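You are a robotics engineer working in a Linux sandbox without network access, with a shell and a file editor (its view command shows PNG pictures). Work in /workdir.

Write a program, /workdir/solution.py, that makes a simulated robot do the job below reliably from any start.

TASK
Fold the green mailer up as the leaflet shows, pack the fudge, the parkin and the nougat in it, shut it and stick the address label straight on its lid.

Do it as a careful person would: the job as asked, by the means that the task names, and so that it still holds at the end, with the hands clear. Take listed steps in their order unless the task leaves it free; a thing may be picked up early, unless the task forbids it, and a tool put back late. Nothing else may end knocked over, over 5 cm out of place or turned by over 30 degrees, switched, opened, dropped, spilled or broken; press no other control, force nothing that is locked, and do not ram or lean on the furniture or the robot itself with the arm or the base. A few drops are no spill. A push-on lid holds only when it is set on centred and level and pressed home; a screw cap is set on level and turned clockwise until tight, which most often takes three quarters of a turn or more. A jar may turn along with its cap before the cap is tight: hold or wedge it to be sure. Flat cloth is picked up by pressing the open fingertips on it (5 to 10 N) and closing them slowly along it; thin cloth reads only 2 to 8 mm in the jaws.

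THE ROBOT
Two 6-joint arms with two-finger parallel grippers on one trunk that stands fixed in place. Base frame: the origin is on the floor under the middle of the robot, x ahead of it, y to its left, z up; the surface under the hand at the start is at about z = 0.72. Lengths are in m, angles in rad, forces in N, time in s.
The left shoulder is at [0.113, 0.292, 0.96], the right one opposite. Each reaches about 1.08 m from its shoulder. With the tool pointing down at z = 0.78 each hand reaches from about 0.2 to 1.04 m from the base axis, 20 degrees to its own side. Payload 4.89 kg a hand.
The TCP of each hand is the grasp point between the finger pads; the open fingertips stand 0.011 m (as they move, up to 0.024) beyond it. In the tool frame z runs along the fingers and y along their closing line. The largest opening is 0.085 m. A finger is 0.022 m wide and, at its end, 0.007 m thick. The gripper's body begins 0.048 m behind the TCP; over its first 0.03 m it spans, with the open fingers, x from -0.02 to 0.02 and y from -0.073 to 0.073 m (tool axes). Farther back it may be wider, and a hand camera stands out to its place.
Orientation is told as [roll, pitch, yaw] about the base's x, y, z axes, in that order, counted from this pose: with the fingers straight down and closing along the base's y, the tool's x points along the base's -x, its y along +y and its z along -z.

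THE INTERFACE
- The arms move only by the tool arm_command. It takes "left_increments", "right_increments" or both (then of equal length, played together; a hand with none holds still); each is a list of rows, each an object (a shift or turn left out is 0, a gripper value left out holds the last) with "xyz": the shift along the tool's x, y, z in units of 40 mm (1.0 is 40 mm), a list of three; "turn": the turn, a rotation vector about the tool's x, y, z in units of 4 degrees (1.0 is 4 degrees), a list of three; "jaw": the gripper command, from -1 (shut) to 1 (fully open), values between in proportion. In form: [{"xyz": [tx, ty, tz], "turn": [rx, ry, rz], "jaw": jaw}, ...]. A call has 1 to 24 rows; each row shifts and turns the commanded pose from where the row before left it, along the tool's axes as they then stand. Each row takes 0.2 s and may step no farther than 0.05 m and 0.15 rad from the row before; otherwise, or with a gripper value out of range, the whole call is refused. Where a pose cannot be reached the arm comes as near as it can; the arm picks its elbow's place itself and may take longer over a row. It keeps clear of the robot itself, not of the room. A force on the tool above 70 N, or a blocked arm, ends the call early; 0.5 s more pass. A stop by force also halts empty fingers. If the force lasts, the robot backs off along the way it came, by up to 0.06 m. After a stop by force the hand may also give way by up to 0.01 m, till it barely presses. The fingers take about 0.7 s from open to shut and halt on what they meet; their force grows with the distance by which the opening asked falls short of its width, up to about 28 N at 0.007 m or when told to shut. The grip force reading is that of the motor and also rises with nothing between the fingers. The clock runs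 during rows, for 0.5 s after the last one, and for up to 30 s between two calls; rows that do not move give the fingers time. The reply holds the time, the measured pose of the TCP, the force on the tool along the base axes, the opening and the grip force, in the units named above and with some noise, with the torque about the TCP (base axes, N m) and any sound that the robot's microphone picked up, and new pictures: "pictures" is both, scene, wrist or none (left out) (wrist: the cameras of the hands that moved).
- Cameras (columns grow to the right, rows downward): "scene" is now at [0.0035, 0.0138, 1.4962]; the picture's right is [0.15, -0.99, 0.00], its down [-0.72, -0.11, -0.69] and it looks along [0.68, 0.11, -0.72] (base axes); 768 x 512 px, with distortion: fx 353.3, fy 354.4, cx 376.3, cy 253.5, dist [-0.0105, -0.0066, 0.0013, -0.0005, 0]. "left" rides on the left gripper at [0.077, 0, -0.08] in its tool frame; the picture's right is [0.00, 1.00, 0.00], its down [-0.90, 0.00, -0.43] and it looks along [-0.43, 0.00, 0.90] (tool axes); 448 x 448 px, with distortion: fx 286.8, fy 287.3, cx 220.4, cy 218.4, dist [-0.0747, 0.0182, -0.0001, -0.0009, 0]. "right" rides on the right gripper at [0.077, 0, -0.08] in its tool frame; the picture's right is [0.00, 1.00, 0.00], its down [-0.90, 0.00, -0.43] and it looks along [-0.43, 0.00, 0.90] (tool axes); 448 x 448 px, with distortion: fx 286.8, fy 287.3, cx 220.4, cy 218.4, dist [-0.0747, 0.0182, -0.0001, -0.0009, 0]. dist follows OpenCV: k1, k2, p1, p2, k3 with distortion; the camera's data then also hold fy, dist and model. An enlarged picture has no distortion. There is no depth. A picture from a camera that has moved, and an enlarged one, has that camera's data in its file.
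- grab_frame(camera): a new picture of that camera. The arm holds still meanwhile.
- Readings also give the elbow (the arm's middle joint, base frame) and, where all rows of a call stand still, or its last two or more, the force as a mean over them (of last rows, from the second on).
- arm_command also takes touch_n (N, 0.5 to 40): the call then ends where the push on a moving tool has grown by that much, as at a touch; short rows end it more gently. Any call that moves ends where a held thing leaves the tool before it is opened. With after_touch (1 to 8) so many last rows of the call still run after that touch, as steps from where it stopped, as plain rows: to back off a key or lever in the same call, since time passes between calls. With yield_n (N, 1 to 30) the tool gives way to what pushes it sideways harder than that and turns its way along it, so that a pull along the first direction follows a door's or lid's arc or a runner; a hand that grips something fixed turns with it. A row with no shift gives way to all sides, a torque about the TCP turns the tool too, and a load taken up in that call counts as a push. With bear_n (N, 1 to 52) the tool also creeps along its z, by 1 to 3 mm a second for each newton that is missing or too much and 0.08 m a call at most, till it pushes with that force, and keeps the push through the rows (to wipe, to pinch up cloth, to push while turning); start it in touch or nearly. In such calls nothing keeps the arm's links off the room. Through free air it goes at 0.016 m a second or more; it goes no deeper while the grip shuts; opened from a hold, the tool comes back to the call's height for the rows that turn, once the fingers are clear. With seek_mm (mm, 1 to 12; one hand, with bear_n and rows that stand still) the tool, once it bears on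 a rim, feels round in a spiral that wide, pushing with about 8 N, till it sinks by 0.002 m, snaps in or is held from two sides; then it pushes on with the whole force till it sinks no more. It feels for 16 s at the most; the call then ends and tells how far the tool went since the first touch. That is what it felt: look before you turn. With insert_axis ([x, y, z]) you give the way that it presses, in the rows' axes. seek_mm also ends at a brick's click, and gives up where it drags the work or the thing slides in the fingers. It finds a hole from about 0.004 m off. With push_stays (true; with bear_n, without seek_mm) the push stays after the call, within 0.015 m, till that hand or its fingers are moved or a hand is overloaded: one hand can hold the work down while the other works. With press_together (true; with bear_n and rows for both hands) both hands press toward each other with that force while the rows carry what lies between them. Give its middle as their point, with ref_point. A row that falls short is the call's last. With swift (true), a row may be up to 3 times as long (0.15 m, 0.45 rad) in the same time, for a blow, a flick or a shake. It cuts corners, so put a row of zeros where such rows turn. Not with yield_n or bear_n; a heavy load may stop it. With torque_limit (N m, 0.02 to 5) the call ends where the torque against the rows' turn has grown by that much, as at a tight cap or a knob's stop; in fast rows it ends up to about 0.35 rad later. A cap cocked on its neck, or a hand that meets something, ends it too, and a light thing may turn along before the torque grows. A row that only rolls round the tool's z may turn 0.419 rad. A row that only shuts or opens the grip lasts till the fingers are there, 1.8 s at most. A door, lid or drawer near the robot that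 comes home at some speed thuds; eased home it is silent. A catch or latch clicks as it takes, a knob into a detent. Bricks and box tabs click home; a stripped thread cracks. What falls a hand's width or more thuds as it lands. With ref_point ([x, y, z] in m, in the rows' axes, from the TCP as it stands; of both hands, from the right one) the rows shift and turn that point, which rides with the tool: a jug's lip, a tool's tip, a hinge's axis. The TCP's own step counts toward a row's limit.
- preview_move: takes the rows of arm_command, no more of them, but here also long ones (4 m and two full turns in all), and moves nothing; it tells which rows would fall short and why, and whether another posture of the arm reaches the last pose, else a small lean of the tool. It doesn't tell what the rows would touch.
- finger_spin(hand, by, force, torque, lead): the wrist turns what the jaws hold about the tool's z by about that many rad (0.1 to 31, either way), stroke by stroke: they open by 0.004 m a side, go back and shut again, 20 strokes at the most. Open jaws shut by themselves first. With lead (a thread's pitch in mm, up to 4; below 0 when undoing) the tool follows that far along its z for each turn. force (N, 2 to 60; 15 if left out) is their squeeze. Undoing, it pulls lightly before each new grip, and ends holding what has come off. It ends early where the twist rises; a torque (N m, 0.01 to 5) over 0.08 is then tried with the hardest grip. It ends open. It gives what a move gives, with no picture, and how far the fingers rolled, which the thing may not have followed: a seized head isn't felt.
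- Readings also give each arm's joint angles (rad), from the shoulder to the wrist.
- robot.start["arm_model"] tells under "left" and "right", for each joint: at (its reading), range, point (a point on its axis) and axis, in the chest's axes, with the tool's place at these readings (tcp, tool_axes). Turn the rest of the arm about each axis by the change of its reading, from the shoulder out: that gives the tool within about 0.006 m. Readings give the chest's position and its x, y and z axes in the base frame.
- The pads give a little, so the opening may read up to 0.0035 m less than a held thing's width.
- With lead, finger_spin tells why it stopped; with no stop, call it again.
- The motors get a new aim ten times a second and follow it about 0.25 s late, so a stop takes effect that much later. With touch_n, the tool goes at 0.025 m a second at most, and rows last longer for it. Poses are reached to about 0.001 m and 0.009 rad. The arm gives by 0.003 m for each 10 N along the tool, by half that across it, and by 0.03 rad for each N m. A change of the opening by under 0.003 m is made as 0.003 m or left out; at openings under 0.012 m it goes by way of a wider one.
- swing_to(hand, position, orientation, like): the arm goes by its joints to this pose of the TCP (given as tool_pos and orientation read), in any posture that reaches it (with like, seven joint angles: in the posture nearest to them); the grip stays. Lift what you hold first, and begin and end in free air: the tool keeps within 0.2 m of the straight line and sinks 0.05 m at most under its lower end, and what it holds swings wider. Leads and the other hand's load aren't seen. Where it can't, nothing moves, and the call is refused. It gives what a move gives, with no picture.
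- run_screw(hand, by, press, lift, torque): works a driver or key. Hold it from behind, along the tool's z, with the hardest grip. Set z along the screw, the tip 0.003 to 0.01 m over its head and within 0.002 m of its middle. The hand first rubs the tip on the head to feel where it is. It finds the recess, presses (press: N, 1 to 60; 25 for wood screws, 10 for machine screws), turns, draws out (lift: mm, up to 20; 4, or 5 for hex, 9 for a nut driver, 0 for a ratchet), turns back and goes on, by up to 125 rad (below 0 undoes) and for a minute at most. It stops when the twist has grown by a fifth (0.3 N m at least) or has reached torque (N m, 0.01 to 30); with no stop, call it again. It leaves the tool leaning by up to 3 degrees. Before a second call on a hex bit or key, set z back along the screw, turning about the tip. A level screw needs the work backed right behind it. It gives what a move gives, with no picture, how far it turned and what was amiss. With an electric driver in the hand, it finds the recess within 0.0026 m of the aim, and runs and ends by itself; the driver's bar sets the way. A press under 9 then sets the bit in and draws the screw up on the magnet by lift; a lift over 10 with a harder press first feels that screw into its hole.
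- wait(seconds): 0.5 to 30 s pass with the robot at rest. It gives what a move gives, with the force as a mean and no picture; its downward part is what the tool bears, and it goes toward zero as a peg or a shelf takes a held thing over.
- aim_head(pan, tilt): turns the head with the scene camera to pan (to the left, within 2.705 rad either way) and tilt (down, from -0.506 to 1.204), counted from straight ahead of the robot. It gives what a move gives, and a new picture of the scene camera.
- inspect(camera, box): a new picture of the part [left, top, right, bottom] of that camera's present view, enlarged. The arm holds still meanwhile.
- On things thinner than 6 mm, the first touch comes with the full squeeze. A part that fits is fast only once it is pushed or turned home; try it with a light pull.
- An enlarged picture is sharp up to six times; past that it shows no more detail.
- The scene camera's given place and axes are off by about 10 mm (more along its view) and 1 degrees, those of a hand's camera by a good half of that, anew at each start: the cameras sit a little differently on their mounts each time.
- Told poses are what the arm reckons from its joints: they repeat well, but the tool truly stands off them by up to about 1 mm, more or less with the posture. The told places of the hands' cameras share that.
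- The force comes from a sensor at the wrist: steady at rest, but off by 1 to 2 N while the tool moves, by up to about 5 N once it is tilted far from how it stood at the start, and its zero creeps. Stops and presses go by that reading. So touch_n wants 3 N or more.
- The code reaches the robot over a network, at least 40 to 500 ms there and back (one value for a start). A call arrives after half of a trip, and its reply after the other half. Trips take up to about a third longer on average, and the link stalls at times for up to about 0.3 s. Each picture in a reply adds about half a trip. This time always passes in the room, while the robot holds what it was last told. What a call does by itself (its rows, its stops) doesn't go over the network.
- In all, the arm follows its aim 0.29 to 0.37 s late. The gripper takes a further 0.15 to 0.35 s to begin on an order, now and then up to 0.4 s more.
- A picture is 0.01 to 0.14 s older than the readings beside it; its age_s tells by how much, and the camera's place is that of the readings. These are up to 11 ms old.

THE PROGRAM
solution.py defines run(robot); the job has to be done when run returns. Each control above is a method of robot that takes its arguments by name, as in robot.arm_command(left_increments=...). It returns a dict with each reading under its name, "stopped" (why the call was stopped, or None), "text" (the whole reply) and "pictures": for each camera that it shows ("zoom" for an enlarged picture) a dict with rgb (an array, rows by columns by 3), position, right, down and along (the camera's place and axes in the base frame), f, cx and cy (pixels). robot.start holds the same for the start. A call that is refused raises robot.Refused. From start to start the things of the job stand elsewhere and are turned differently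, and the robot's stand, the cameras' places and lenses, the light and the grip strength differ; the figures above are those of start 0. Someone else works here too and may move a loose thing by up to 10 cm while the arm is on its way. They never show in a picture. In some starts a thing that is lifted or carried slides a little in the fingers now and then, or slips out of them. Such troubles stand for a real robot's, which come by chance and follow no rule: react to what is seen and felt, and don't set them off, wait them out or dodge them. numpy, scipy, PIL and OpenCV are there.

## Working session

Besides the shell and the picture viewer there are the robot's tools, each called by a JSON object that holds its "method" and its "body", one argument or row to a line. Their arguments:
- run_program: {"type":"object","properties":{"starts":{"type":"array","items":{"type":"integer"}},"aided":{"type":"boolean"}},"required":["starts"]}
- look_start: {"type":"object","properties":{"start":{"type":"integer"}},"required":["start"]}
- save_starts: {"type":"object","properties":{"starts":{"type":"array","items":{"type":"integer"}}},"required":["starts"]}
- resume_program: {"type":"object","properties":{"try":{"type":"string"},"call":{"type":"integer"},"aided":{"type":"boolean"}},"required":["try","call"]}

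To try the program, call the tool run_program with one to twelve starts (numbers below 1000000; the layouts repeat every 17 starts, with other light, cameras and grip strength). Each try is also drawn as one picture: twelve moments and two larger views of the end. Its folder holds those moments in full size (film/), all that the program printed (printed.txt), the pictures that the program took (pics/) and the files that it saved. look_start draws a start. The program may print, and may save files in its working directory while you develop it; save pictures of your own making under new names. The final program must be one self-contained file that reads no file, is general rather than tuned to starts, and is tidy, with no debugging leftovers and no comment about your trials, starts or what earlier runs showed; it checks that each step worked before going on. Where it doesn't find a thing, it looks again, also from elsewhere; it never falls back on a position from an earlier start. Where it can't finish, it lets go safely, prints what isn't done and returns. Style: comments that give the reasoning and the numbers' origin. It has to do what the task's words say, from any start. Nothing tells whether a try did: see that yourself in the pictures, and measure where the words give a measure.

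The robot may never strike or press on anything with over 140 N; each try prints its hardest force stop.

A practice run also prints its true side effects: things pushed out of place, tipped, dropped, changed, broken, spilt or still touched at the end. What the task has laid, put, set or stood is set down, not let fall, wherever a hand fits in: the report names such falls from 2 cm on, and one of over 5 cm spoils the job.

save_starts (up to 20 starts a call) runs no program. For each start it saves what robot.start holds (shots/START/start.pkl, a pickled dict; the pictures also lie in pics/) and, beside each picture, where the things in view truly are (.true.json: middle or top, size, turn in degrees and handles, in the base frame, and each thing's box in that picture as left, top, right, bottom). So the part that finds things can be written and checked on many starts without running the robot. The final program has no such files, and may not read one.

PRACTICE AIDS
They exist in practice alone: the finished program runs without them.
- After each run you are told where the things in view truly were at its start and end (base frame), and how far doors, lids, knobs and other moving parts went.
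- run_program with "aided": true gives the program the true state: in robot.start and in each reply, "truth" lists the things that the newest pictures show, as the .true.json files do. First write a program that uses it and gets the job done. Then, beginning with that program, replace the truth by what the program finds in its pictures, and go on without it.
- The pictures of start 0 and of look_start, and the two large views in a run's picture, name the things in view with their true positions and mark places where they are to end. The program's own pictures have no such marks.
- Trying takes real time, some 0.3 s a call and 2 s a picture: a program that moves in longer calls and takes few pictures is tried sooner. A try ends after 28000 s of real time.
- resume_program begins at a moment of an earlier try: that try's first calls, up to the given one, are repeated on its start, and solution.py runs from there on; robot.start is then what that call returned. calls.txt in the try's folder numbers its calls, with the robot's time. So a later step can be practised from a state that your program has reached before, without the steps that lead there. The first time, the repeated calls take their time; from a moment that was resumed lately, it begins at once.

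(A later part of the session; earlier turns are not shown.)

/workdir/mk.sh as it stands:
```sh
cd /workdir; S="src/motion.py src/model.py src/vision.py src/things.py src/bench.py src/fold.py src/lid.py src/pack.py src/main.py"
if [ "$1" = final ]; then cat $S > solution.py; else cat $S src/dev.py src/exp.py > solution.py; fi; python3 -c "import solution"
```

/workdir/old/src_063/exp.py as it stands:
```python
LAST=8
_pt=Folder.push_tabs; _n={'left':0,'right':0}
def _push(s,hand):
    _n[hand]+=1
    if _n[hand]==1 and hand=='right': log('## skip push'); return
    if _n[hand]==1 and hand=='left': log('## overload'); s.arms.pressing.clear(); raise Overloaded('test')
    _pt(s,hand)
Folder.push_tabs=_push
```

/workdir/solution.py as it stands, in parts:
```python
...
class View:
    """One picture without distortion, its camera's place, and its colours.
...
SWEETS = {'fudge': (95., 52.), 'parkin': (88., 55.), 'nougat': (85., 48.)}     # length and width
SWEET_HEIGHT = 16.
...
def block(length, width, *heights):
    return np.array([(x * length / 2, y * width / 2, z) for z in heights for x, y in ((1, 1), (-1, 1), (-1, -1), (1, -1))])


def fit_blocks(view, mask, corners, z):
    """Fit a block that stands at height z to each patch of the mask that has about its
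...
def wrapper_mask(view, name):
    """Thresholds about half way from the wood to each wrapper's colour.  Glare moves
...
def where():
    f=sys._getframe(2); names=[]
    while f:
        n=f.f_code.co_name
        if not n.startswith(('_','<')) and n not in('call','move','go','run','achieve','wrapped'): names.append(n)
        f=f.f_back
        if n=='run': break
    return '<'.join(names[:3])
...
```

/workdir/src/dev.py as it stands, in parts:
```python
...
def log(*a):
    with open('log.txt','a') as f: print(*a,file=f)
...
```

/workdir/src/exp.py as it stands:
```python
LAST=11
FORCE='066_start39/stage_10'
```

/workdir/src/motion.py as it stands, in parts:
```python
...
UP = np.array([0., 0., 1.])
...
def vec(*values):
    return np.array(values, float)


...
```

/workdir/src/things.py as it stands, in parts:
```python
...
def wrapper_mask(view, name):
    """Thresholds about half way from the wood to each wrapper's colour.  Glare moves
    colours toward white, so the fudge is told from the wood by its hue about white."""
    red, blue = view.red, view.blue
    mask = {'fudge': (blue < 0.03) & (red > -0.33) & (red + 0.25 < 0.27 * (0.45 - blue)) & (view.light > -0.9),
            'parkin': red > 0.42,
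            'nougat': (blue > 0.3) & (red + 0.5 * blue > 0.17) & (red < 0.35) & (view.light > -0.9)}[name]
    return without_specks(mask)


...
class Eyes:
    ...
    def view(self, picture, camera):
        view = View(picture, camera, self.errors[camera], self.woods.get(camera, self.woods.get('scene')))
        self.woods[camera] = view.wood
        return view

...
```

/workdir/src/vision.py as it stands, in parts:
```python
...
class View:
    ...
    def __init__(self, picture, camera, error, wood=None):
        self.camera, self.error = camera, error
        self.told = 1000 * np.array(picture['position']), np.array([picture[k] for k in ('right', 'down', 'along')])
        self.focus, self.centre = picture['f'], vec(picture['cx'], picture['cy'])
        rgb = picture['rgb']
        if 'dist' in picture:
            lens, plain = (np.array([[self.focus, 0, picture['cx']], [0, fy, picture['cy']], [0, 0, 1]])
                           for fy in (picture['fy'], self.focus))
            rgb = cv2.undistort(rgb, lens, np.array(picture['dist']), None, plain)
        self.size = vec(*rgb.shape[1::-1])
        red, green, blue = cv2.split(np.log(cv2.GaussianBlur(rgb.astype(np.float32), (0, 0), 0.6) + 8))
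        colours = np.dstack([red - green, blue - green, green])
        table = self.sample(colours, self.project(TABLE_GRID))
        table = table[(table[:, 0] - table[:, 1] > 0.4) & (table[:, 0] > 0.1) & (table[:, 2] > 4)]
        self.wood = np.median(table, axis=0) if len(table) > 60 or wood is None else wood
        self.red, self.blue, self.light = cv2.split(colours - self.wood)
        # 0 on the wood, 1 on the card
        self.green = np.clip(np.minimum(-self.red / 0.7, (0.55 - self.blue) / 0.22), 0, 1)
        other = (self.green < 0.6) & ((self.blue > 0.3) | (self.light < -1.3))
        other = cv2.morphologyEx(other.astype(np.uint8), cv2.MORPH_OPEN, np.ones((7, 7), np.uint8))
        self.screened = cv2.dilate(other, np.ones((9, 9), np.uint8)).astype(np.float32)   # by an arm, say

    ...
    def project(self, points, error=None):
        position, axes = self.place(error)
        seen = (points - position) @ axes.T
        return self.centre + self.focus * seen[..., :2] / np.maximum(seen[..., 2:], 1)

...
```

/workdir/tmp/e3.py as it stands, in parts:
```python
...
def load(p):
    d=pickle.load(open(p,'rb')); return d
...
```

{"method": "resume_program", "body": {
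  "try": "066_start39",
  "call": 375,
  "aided": true
}}

```text
start 39: the program ran to its end; ended at 766 s after 46 calls; force stops 0; side effects: none; picture: runs/074_start39/film.png
truly, at the start (base frame, m): green mailer middle [0.822, -0.105, 0.721], turned 100.0 degrees; fudge middle [0.54, 0.13, 0.728], turned 91.0 degrees; green mailer inside top [0.818, -0.106, 0.723], turned 100.0 degrees; parkin middle [0.801, 0.267, 0.728], turned 141.0 degrees; nougat middle [0.652, 0.203, 0.728], turned -138.0 degrees; address label middle [0.763, -0.472, 0.795], turned -52.0 degrees; green mailer left lid wing middle [0.645, -0.256, 0.721], turned to 0.0 degrees (shut 90.0, open 0.0); green mailer lid middle [0.626, -0.138, 0.721], turned to -0.0 degrees (shut 90.0, open 0.0); green mailer tuck flap middle [0.532, -0.154, 0.721], turned to -0.0 degrees (shut 90.0, open 0.0); green mailer left back ear middle [0.746, -0.249, 0.721], turned to 0.0 degrees (shut 90.0, open 0.0); green mailer back wall middle [0.723, -0.122, 0.721], turned to -0.0 degrees (shut 90.0, open 0.0); label feeder middle [0.793, -0.45, 0.757], turned -52.0 degrees; green mailer left outer wall middle [0.846, -0.243, 0.721], turned to 0.0 degrees (shut 90.0, open 0.0); green mailer right lid wing middle [0.605, -0.021, 0.721], turned to 0.0 degrees (shut 90.0, open 0.0); green mailer left wall top middle [0.852, -0.282, 0.721], turned to 0.0 degrees (shut 90.0, open 0.0); green mailer left inner wall middle [0.859, -0.321, 0.721], turned to 0.0 degrees (shut 90.0, open 0.0)
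truly, at the end (base frame, m): green mailer middle [0.48, 0.007, 0.721], turned -90.0 degrees; fudge middle [0.483, 0.005, 0.731], turned -180.0 degrees; green mailer inside top [0.484, 0.007, 0.723], turned -90.0 degrees; parkin middle [0.483, 0.006, 0.747], turned 179.0 degrees; nougat middle [0.485, 0.0, 0.763], turned 180.0 degrees; address label middle [0.763, -0.472, 0.795], turned -52.0 degrees; green mailer left lid wing middle [0.546, 0.126, 0.857], turned to 0.3 degrees (shut 90.0, open 0.0); green mailer left wall top middle [0.481, 0.107, 0.795], turned to 86.1 degrees (shut 90.0, open 0.0); green mailer left front ear middle [0.445, 0.107, 0.757], turned to 89.6 degrees (shut 90.0, open 0.0); green mailer left outer wall middle [0.481, 0.111, 0.758], turned to 89.6 degrees (shut 90.0, open 0.0); green mailer left inner wall middle [0.481, 0.104, 0.759], turned to 93.4 degrees (shut 90.0, open 0.0); green mailer lid middle [0.545, 0.007, 0.857], turned to -0.1 degrees (shut 90.0, open 0.0); green mailer front wall middle [0.416, 0.007, 0.758], turned to 89.8 degrees (shut 90.0, open 0.0); green mailer tuck flap middle [0.545, 0.007, 0.952], turned to 1.1 degrees (shut 90.0, open 0.0); green mailer back wall middle [0.545, 0.007, 0.758], turned to 89.6 degrees (shut 90.0, open 0.0); green mailer right wall top middle [0.48, -0.093, 0.795], turned to 80.2 degrees (shut 90.0, open 0.0)
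truly, parts that move: green mailer left lid wing turns from 90 (shut) to 0 (open) degrees: 0 at the start, 0 to 0.3 on the way, 0.3 at the end; green mailer lid turns from 90 (shut) to 0 (open) degrees: -0 at the start, -0.2 to 11.8 on the way, -0.1 at the end; green mailer tuck flap turns from 90 (shut) to 0 (open) degrees: -0 at the start, -0 to 4.8 on the way, 1.1 at the end; green mailer left back ear turns from 90 (shut) to 0 (open) degrees: 0 at the start, -9.4 to 137.9 on the way, 89.6 at the end; green mailer back wall turns from 90 (shut) to 0 (open) degrees: -0 at the start, -0 to 140.5 on the way, 89.6 at the end; green mailer left outer wall turns from 90 (shut) to 0 (open) degrees: 0 at the start, -0.1 to 90.3 on the way, 89.6 at the end; green mailer right lid wing turns from 90 (shut) to 0 (open) degrees: 0 at the start, 0 to 0.1 on the way, 0.1 at the end; green mailer left wall top turns from 90 (shut) to 0 (open) degrees: 0 at the start, 0 to 99.7 on the way, 86.1 at the end
```

```bash
cd /workdir && cat > lf.sh <<'E'
# lf.sh RUN_START [from-pattern] -> compact log without fold angles
r=${1%_*}; s=${1#*_}
awk -v p="${2:-.}" '$0~p{f=1} f' runs/${r}_start$s/log.txt | grep -v 'travel<park\|^\*\* \[[0-9]*\] \(carry\|pick\|drag\): $' | sed -E "s/ (bw|fw|liw|low|lwt|riw|row|rwt|l|tf|lbe|lfe|rbe|rfe|llw|rlw)=-?[0-9]+//g; s/\. / /g; s/np.float(64|32)//g; s/\{.*//; s/box=.*//" | cut -c1-140
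E
sh lf.sh 074_39 | tail -32; echo 'LAST=99' > src/exp.py; sh mk.sh
```

```text
** [361] find_sweet: ('nougat', 'left', ('[464.6 139.7 720 ] 181.6', 'true-found [-0.6 -1.7  8 ] -1.6 tilt 0'))
[364 725s] travel<slide<draw_out |l [-137.9 -13.1 56.1] e=[ 0.1 -0 0.1] F=[-0.1 0.2 0.6] o=0.0 
[365 730s] feel<slide<draw_out STOP |l [-138.8 -12.8 16.8] e=[-0.9 0.3 -0 ] F=[-0.6 0 0.7] o=0.0 
[366 734s] slide<draw_out<pick |l [-243.7 41.6 15.5] e=[ 1 -0.1 2.7] F=[ 3 -2 8.5] o=0.0 
[367 735s] insist<let_up<slide |l [-244.8 41.7 35.5] e=[ 0 -0.1 0 ] F=[-1.2 -0.4 0.2] o=0.0 
** [367] slide: 
** [367] draw_out: 
!! Missed: it had to be drawn out
!! pick: Missed it had to be drawn out
[368 736s] insist<let_up<withdraw |l [-244.7 41.8 55.9] e=[0 0.1 0.4] F=[-0.5 0.1 -0.1] o=0.0 
[369 737s] insist<let_up<withdraw |r [520 -95.7 319.6] e=[ 0.1 -0.3 -0.1] F=[ 0.6 -0.1 -0.9] o=0.0 
** [371] see: ((0.84), (('[481.3   0  720 ] -88.7', 'true-found [-1.3  7   1 ] -1.3 tilt 0'), 
** [373] find_sweet: ('nougat', 'scene', ('[509.2 239  720 ] 181.3', 'true-found [5.8 6  8 ] -2.3 tilt 0'))
[374 743s] travel<pick<put_in |l [-238.6 32 140.2] e=[-0.3 -0.1 0.2] F=[-0.1 0 0.2] o=85.2 
** [375] find_sweet: ('nougat', 'left', ('[515.4 244.6 720 ] 1.2', 'true-found [-0.4  0.4  8 ] -2.2 tilt 0'))
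[376 745s] pick<put_in<pack |l [-243.7 39.2 48.6] e=[-0 -0.1 0.6] F=[0.5 0.3 0.5] o=66.5 
[377 747s] come_down<pick<put_in |l [-243.6 39.1 8.2] e=[ 0.1 -0.2 0.2] F=[-0.1 0.3 0.5] o=66.5 
[378 749s] jaws<pick<put_in |l [-243.6 39.7 4.2] e=[ 0.1 -0.2 0.4] F=[-0.1 0.2 0.7] o=46.8 
[379 750s] pick<put_in<pack |l [-244 39.4 16.1] e=[-0.3 -0.5 0.3] F=[-0 -0.3 -0.7] o=46.8 
[380 752s] carry<bring_beside<put_in |l [-265.3 9.4 29.8] e=[-0.4 -0.7 0 ] F=[-0.6 0 -0.3] o=46.8 
** [381] check: ('[481.4   0  720 ] -88.7', 'true-found [-1.4  7   1 ] -1.3 tilt 0')
[382 753s] carry<bring_beside<put_in |l [-199.9 -4.1 29.6] e=[ 0 -0.1 -0.2] F=[-0.5 0.5 -0.4] o=46.8 
** [383] find_sweet: ('nougat', 'left', ('[473.5 199.1 745.2] 1.4', 'true-found [-0.5  0.9  7.8] -1.4 tilt 0'))
** [383] slid: 0.5943198760923121
[384 756s] carry<set_down<put_in |l [ 0.2 3.3 47 ] e=[ 0.1 -0 0.6] F=[-0.1 -0.3 -0.9] o=46.8 
[385 759s] feel<set_down<put_in STOP |l [-0.1 3.6 39.2] e=[-0.2 0.2 -0 ] F=[-0.1 0.5 0.4] o=46.8 
[386 760s] jaws<set_down<put_in |l [-0.1 3.3 41.8] e=[-0.2 0.2 -0 ] F=[-0.1 0.4 0.3] o=60.0 
[387 761s] set_down<put_in<pack |l [ 0.1 3.6 72.3] e=[0.1 0.5 0.5] F=[ 0.3 0.4 -0.1] o=60.0 
[388 762s] put_in<pack |l [ -0.6 -11.7 140.4] e=[-0.7 0.2 0.4] F=[ 0.2 0.1 -0.1] o=84.8 
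** [389] find_sweet: ('nougat', 'left', ('[486.8  -0.5 754.6] 181.6', 'true-found [-1.8  0.5  8.4] -1.6 tilt 0'))
[390 765s] put_in<pack |l [-265.4 -31.8 139.7] e=[-0.5 0 -0.3] F=[0 0 0.3] o=85.2 
===== DONE 391 765.7
```

{"method": "resume_program", "body": {
  "try": "066_start46",
  "call": 399,
  "aided": true
}}

```text
start 46: the program ran to its end; ended at 969 s after 56 calls; force stops 0; side effects: none; picture: runs/075_start46/film.png
truly, at the start (base frame, m): green mailer middle [0.62, -0.034, 0.721], turned 139.0 degrees; fudge middle [0.616, 0.228, 0.728], turned 98.0 degrees; green mailer inside top [0.618, -0.037, 0.723], turned 139.0 degrees; parkin middle [0.744, 0.27, 0.728], turned -150.0 degrees; nougat middle [0.824, 0.43, 0.728], turned 26.0 degrees; address label middle [0.697, -0.416, 0.795], turned -61.0 degrees; label feeder middle [0.729, -0.398, 0.757], turned -61.0 degrees; green mailer left back ear middle [0.653, -0.194, 0.721], turned to 0.0 degrees (shut 90.0, open 0.0); green mailer left inner wall middle [0.786, -0.177, 0.721], turned to 0.0 degrees (shut 90.0, open 0.0); green mailer left wall top middle [0.757, -0.152, 0.721], turned to 0.0 degrees (shut 90.0, open 0.0); green mailer left lid wing middle [0.581, -0.264, 0.721], turned to 0.0 degrees (shut 90.0, open 0.0); green mailer left outer wall middle [0.726, -0.126, 0.721], turned to 0.0 degrees (shut 90.0, open 0.0); green mailer back wall middle [0.555, -0.111, 0.721], turned to -0.0 degrees (shut 90.0, open 0.0); green mailer left front ear middle [0.783, -0.043, 0.721], turned to -0.0 degrees (shut 90.0, open 0.0); green mailer lid middle [0.49, -0.186, 0.721], turned to -0.0 degrees (shut 90.0, open 0.0); green mailer tuck flap middle [0.428,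 -0.258, 0.721], turned to -0.0 degrees (shut 90.0, open 0.0)
truly, at the end (base frame, m): green mailer middle [0.482, 0.009, 0.721], turned -91.0 degrees; fudge middle [0.483, 0.011, 0.731], turned 179.0 degrees; parkin middle [0.482, 0.012, 0.747], turned 179.0 degrees; nougat middle [0.483, 0.012, 0.763], turned -1.0 degrees; address label middle [0.482, -0.008, 0.794], turned -91.0 degrees
truly, parts that move: green mailer left back ear turns from 90 (shut) to 0 (open) degrees: 0 at the start, -9.4 to 142 on the way, 89.6 at the end; green mailer left inner wall turns from 90 (shut) to 0 (open) degrees: 0 at the start, 0 to 108.5 on the way, 96 at the end; green mailer left wall top turns from 90 (shut) to 0 (open) degrees: 0 at the start, 0 to 99.8 on the way, 83.4 at the end; green mailer left lid wing turns from 90 (shut) to 0 (open) degrees: 0 at the start, 0 to 159.9 on the way, 94.4 at the end; green mailer left outer wall turns from 90 (shut) to 0 (open) degrees: 0 at the start, -0.1 to 90.3 on the way, 89.7 at the end; green mailer back wall turns from 90 (shut) to 0 (open) degrees: -0 at the start, -0 to 140.5 on the way, 90.6 at the end; green mailer left front ear turns from 90 (shut) to 0 (open) degrees: -0 at the start, -11.4 to 144.7 on the way, 89.6 at the end; green mailer lid turns from 90 (shut) to 0 (open) degrees: -0 at the start, -2.4 to 91.5 on the way, 91.5 at the end
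```

```bash
cd /workdir && cat > tmp/e4.py <<'E'
import sys,glob,pickle,numpy as np,re
sys.path.insert(0,'/workdir')
import solution as S
from solution import *
from multiprocessing import Pool
fs=S.__dict__
class J: pass
def gain(p,target,med):
    g=((target/255)**2.2)/((med/255)**2.2); q=dict(p); q['rgb']=(255*np.clip((p['rgb']/255.)**2.2*g,0,1)**(1/2.2)).astype(np.uint8); return q
def raw_find(view,name,z):
    fits=list(fit_blocks(view,wrapper_mask(view,name),block(*SWEETS[name],0,SWEET_HEIGHT),z))
    return min(fits,key=lambda f:f[0],default=(99,None))
def one(d):
    out=[]; log=open(d+'/log.txt').read()
    med={c:np.median(pickle.load(open(sorted(glob.glob(d+f'/snaps/*_{c}.pkl'))[0],'rb'))['pic']['rgb'][...,1]) for c in('left','scene')}
    for n,name,cam,z in re.findall(r"\*\* \[(\d+)\] find_sweet: \('(\w+)', '(\w+)', \('\[ *\S+ +\S+ +(\S+?) *\]",log):
        if cam!='left': continue
        p=glob.glob(d+f'/snaps/{int(n):03d}_*')[0]; s=pickle.load(open(p,'rb')); kind=p.split('grab-')[1].split('-')[0].split('_')[0]
        ref=raw_find(View(s['pic'],cam,s['errors'][cam],s['wood']),name,float(z))[1]; r=[]
        for t in(80,160,190,220,250):
            v=View(gain(s['pic'],t,med[cam]),cam,s['errors'][cam],s['wood']); m,f=raw_find(v,name,float(z))
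            r.append(np.linalg.norm(f.origin-ref.origin) if m<2.5 else 99)
        out.append((name,kind,r))
    return out
if __name__=='__main__':
    R=sum(Pool(6).map(one,sorted(glob.glob('runs/066_*'))),[])
    for name in SWEETS:
        for kind in sorted({k for _,k,_ in R}):
            a=np.array([r for n,k,r in R if n==name and k==kind])
            if len(a): print(name,kind,len(a),'missed',(a==99).sum(0),'max err',np.where(a==99,0,a).max(0).round(1))
E
nproc; timeout 550 python3 tmp/e4.py
```

```text
2
fudge pack 12 missed [0 1 0 0 0] max err [0.9 0.2 1.1 2.7 4.3]
fudge pick 18 missed [1 0 0 3 5] max err [0.4 1.5 1.4 1.8 1.2]
fudge slid 12 missed [0 0 0 1 3] max err [0.4 3.9 4.8 1.5 3.6]
parkin pack 12 missed [0 0 0 0 0] max err [0.7 0.4 0.5 1.1 1.3]
parkin pick 16 missed [0 0 1 2 3] max err [0.3 0.1 0.3 0.4 0.6]
parkin slid 12 missed [0 0 0 0 2] max err [0.2 0.1 0.2 0.5 0.4]
nougat look 5 missed [0 0 0 2 5] max err [0.3 0.2 0.4 1.3 0. ]
nougat pack 11 missed [ 0  0  7 10 10] max err [0.5 0.1 0.4 0.3 0.4]
nougat pick 17 missed [ 0  2  9 16 16] max err [0.3 0.2 0.3 0.1 2. ]
nougat slid 11 missed [ 0  0  5 10 11] max err [0.1 4.1 0.5 0.4 0. ]
```

```bash
cd /workdir && cat > tmp/e5.py <<'E'
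import sys; sys.path.insert(0,'tmp')
from e4 import *
items=[]
for d in sorted(glob.glob('runs/066_*')):
    log=open(d+'/log.txt').read()
    med=np.median(pickle.load(open(sorted(glob.glob(d+f'/snaps/*_left.pkl'))[0],'rb'))['pic']['rgb'][...,1])
    for n,name,cam,z in re.findall(r"\*\* \[(\d+)\] find_sweet: \('(\w+)', '(\w+)', \('\[ *\S+ +\S+ +(\S+?) *\]",log):
        if cam=='left':
            p=glob.glob(d+f'/snaps/{int(n):03d}_*')[0]; s=pickle.load(open(p,'rb')); s.update(name=name,z=float(z),med=med,kind=p.split('grab-')[1].split('-')[0].split('_')[0],p=p)
            s['ref']=raw_find(View(s['pic'],cam,s['errors'][cam],s['wood']),name,float(z))[1].origin; items.append(s)
pickle.dump(items,open('tmp/sweets.pkl','wb'))
ims=[]
for s in [s for s in items if s['name']=='nougat' and s['kind']!='look'][0:40:7]:
    col=[]
    for t in(190,220):
        q=gain(s['pic'],t,s['med']); v=View(q,'left',s['errors']['left'],s['wood']); m=wrapper_mask(v,'nougat')
        c=v.project(s['ref']+8*UP).astype(int); im=q['rgb'][:,:,::-1].copy()
        cs,_=cv2.findContours(m.astype(np.uint8),1,1); cv2.drawContours(im,cs,-1,(255,0,0),1)
        col.append(cv2.getRectSubPix(im,(220,260),tuple(map(float,c))))
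        print(s['kind'],t,s['med'],v.wood.round(2),round(raw_find(v,'nougat',s['z'])[0],1))
    ims.append(np.vstack(col))
cv2.imwrite('tmp/a.png',np.hstack(ims))
E
python3 tmp/e5.py
```

```text
pick 190 130.0 [ 0.31 -0.62  5.  ] 0.4
pick 220 130.0 [ 0.32 -0.65  5.12] 0.4
pick 190 126.0 [ 0.25 -0.42  5.26] 13.0
pick 220 126.0 [ 0.24 -0.45  5.28] 99
pick 190 143.0 [ 0.2  -0.38  5.22] 0.5
pick 220 143.0 [ 0.21 -0.43  5.3 ] 99
slid 190 116.0 [ 0.28 -0.52  5.1 ] 0.9
slid 220 116.0 [ 0.29 -0.55  5.19] 4.2
pack 190 127.0 [ 0.25 -0.43  5.3 ] 16.6
pack 220 127.0 [ 0.21 -0.44  5.3 ] 18.9
pack 190 99.0 [ 0.27 -0.44  5.21] 1.1
pack 220 99.0 [ 0.24 -0.47  5.31] 10.1
```

View /workdir/tmp/a.png

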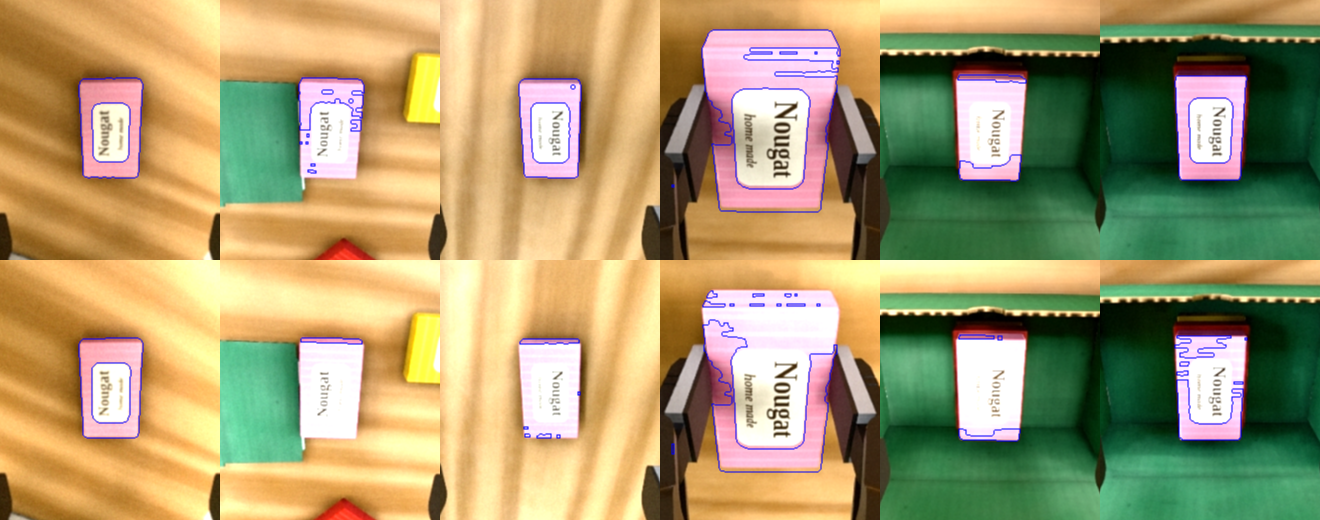

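```bash
cd /workdir && python3 - <<'E'
def sub(f,a,b):
    s=open('src/'+f).read(); assert s.count(a)==1,(f,a,s.count(a)); open('src/'+f,'w').write(s.replace(a,b))
sub('vision.py',"        self.size = vec(*rgb.shape[1::-1])\n","        self.size = vec(*rgb.shape[1::-1])\n        self.clipped = rgb[..., 0] > 245    # truly redder than it reads\n")
sub('things.py',"(blue > 0.3) & (red + 0.5 * blue > 0.17) & (red < 0.35)","(blue > 0.3) & ((red + 0.5 * blue > 0.17) | view.clipped) & (red < 0.35)")
E
sh mk.sh; cat > tmp/e6.py <<'E'
import sys; sys.path.insert(0,'tmp')
from e4 import *
items=[s for s in pickle.load(open('tmp/sweets.pkl','rb')) if s['kind']!='look']
T=(0,80,160,190,220)
def one(s):
    r=[]
    for t in T:
        v=View(gain(s['pic'],t or s['med'],s['med']),'left',s['errors']['left'],s['wood']); m,f=raw_find(v,s['name'],s['z']); r.append(m)
    return r
M=np.array(Pool(2).map(one,items))
for name in SWEETS:
    for kind in('pick','slid','pack'):
        a=M[[s['name']==name and s['kind']==kind for s in items]]; print(name,kind,len(a),'missed',(a>2.5).sum(0),'worst passed',np.where(a>2.5,0,a).max(0).round(1))
ims=[]
order=np.argsort(-M[:,:4].max(1))[:12]
for i in order:
    s=items[i]; t=T[np.argmax(M[i,:4])] or s['med']; q=gain(s['pic'],t,s['med']); v=View(q,'left',s['errors']['left'],s['wood']); m=wrapper_mask(v,s['name'])
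    c=v.project(s['ref']+8*UP).astype(int); im=q['rgb'][:,:,::-1].copy()
    cs,_=cv2.findContours(m.astype(np.uint8),1,1); cv2.drawContours(im,cs,-1,(255,0,0),1)
    im=cv2.getRectSubPix(im,(220,260),tuple(map(float,c))); cv2.putText(im,f"{s['p'][14:16]} {t:.0f} {M[i,:4].max():.1f}",(3,14),0,.5,(0,0,255),1); ims.append(im)
cv2.imwrite('tmp/a.png',np.vstack([np.hstack(ims[:6]),np.hstack(ims[6:])]))
E
python3 tmp/e6.py
```

```text
fudge pick 18 missed [0 1 0 0 3] worst passed [2.5 1.5 1.3 0.6 0.5]
fudge slid 12 missed [0 0 0 0 1] worst passed [2.2 2.2 1.2 1.4 1.6]
fudge pack 12 missed [1 0 1 0 0] worst passed [1.9 2.2 1.8 2.  1.3]
parkin pick 16 missed [0 0 0 1 2] worst passed [1.4 1.5 1.5 1.4 1.2]
parkin slid 12 missed [0 0 0 0 0] worst passed [0.7 0.7 0.7 0.7 0.8]
parkin pack 12 missed [0 0 0 0 0] worst passed [0.8 1.  0.8 0.7 0.7]
nougat pick 17 missed [0 0 0 0 0] worst passed [1.1 1.1 1.1 1.  0.6]
nougat slid 11 missed [0 0 0 0 0] worst passed [1.1 1.2 1.1 1.1 1. ]
nougat pack 11 missed [0 0 0 0 0] worst passed [1.4 1.3 1.4 1.4 1.3]
```

View /workdir/tmp/a.png

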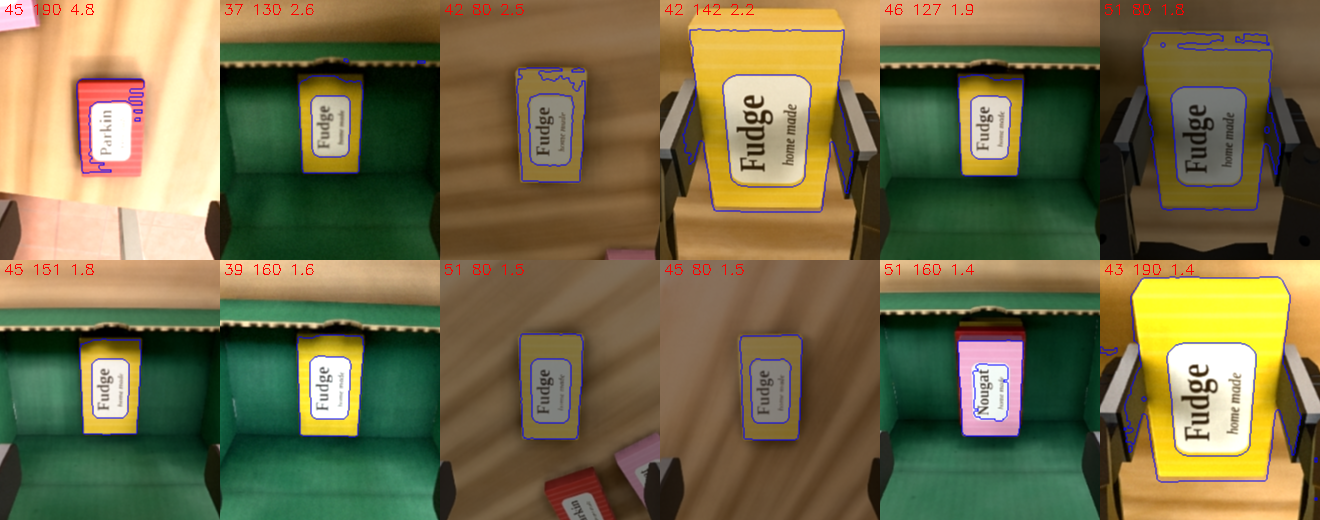

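```bash
cd /workdir; ls; wc -l src/*; cat mk.sh; cat exp.py
```

```text
last.sh
lf.sh
lg.sh
mk.sh
mont.py
old
pics
runs
shots
solution.py
src
start0
sum.sh
tmp
    85 src/base.py
   165 src/bench.py
   104 src/dev.py
     1 src/exp.py
   357 src/fold.py
   106 src/lid.py
    13 src/main.py
    66 src/model.py
   383 src/motion.py
   376 src/pack.py
   188 src/things.py
   290 src/vision.py
  2134 total
cd /workdir; S="src/motion.py src/model.py src/vision.py src/things.py src/bench.py src/fold.py src/lid.py src/pack.py src/main.py"
if [ "$1" = final ]; then cat $S > solution.py; else cat $S src/dev.py src/exp.py > solution.py; fi; python3 -c "import solution"
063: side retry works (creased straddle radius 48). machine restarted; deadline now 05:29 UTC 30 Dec
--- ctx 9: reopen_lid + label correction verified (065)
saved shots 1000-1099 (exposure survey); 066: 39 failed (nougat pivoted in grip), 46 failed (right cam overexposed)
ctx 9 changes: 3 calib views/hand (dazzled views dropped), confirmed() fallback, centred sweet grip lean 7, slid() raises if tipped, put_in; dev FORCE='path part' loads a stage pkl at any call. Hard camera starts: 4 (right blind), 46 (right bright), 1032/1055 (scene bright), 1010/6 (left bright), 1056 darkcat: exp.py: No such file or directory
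```

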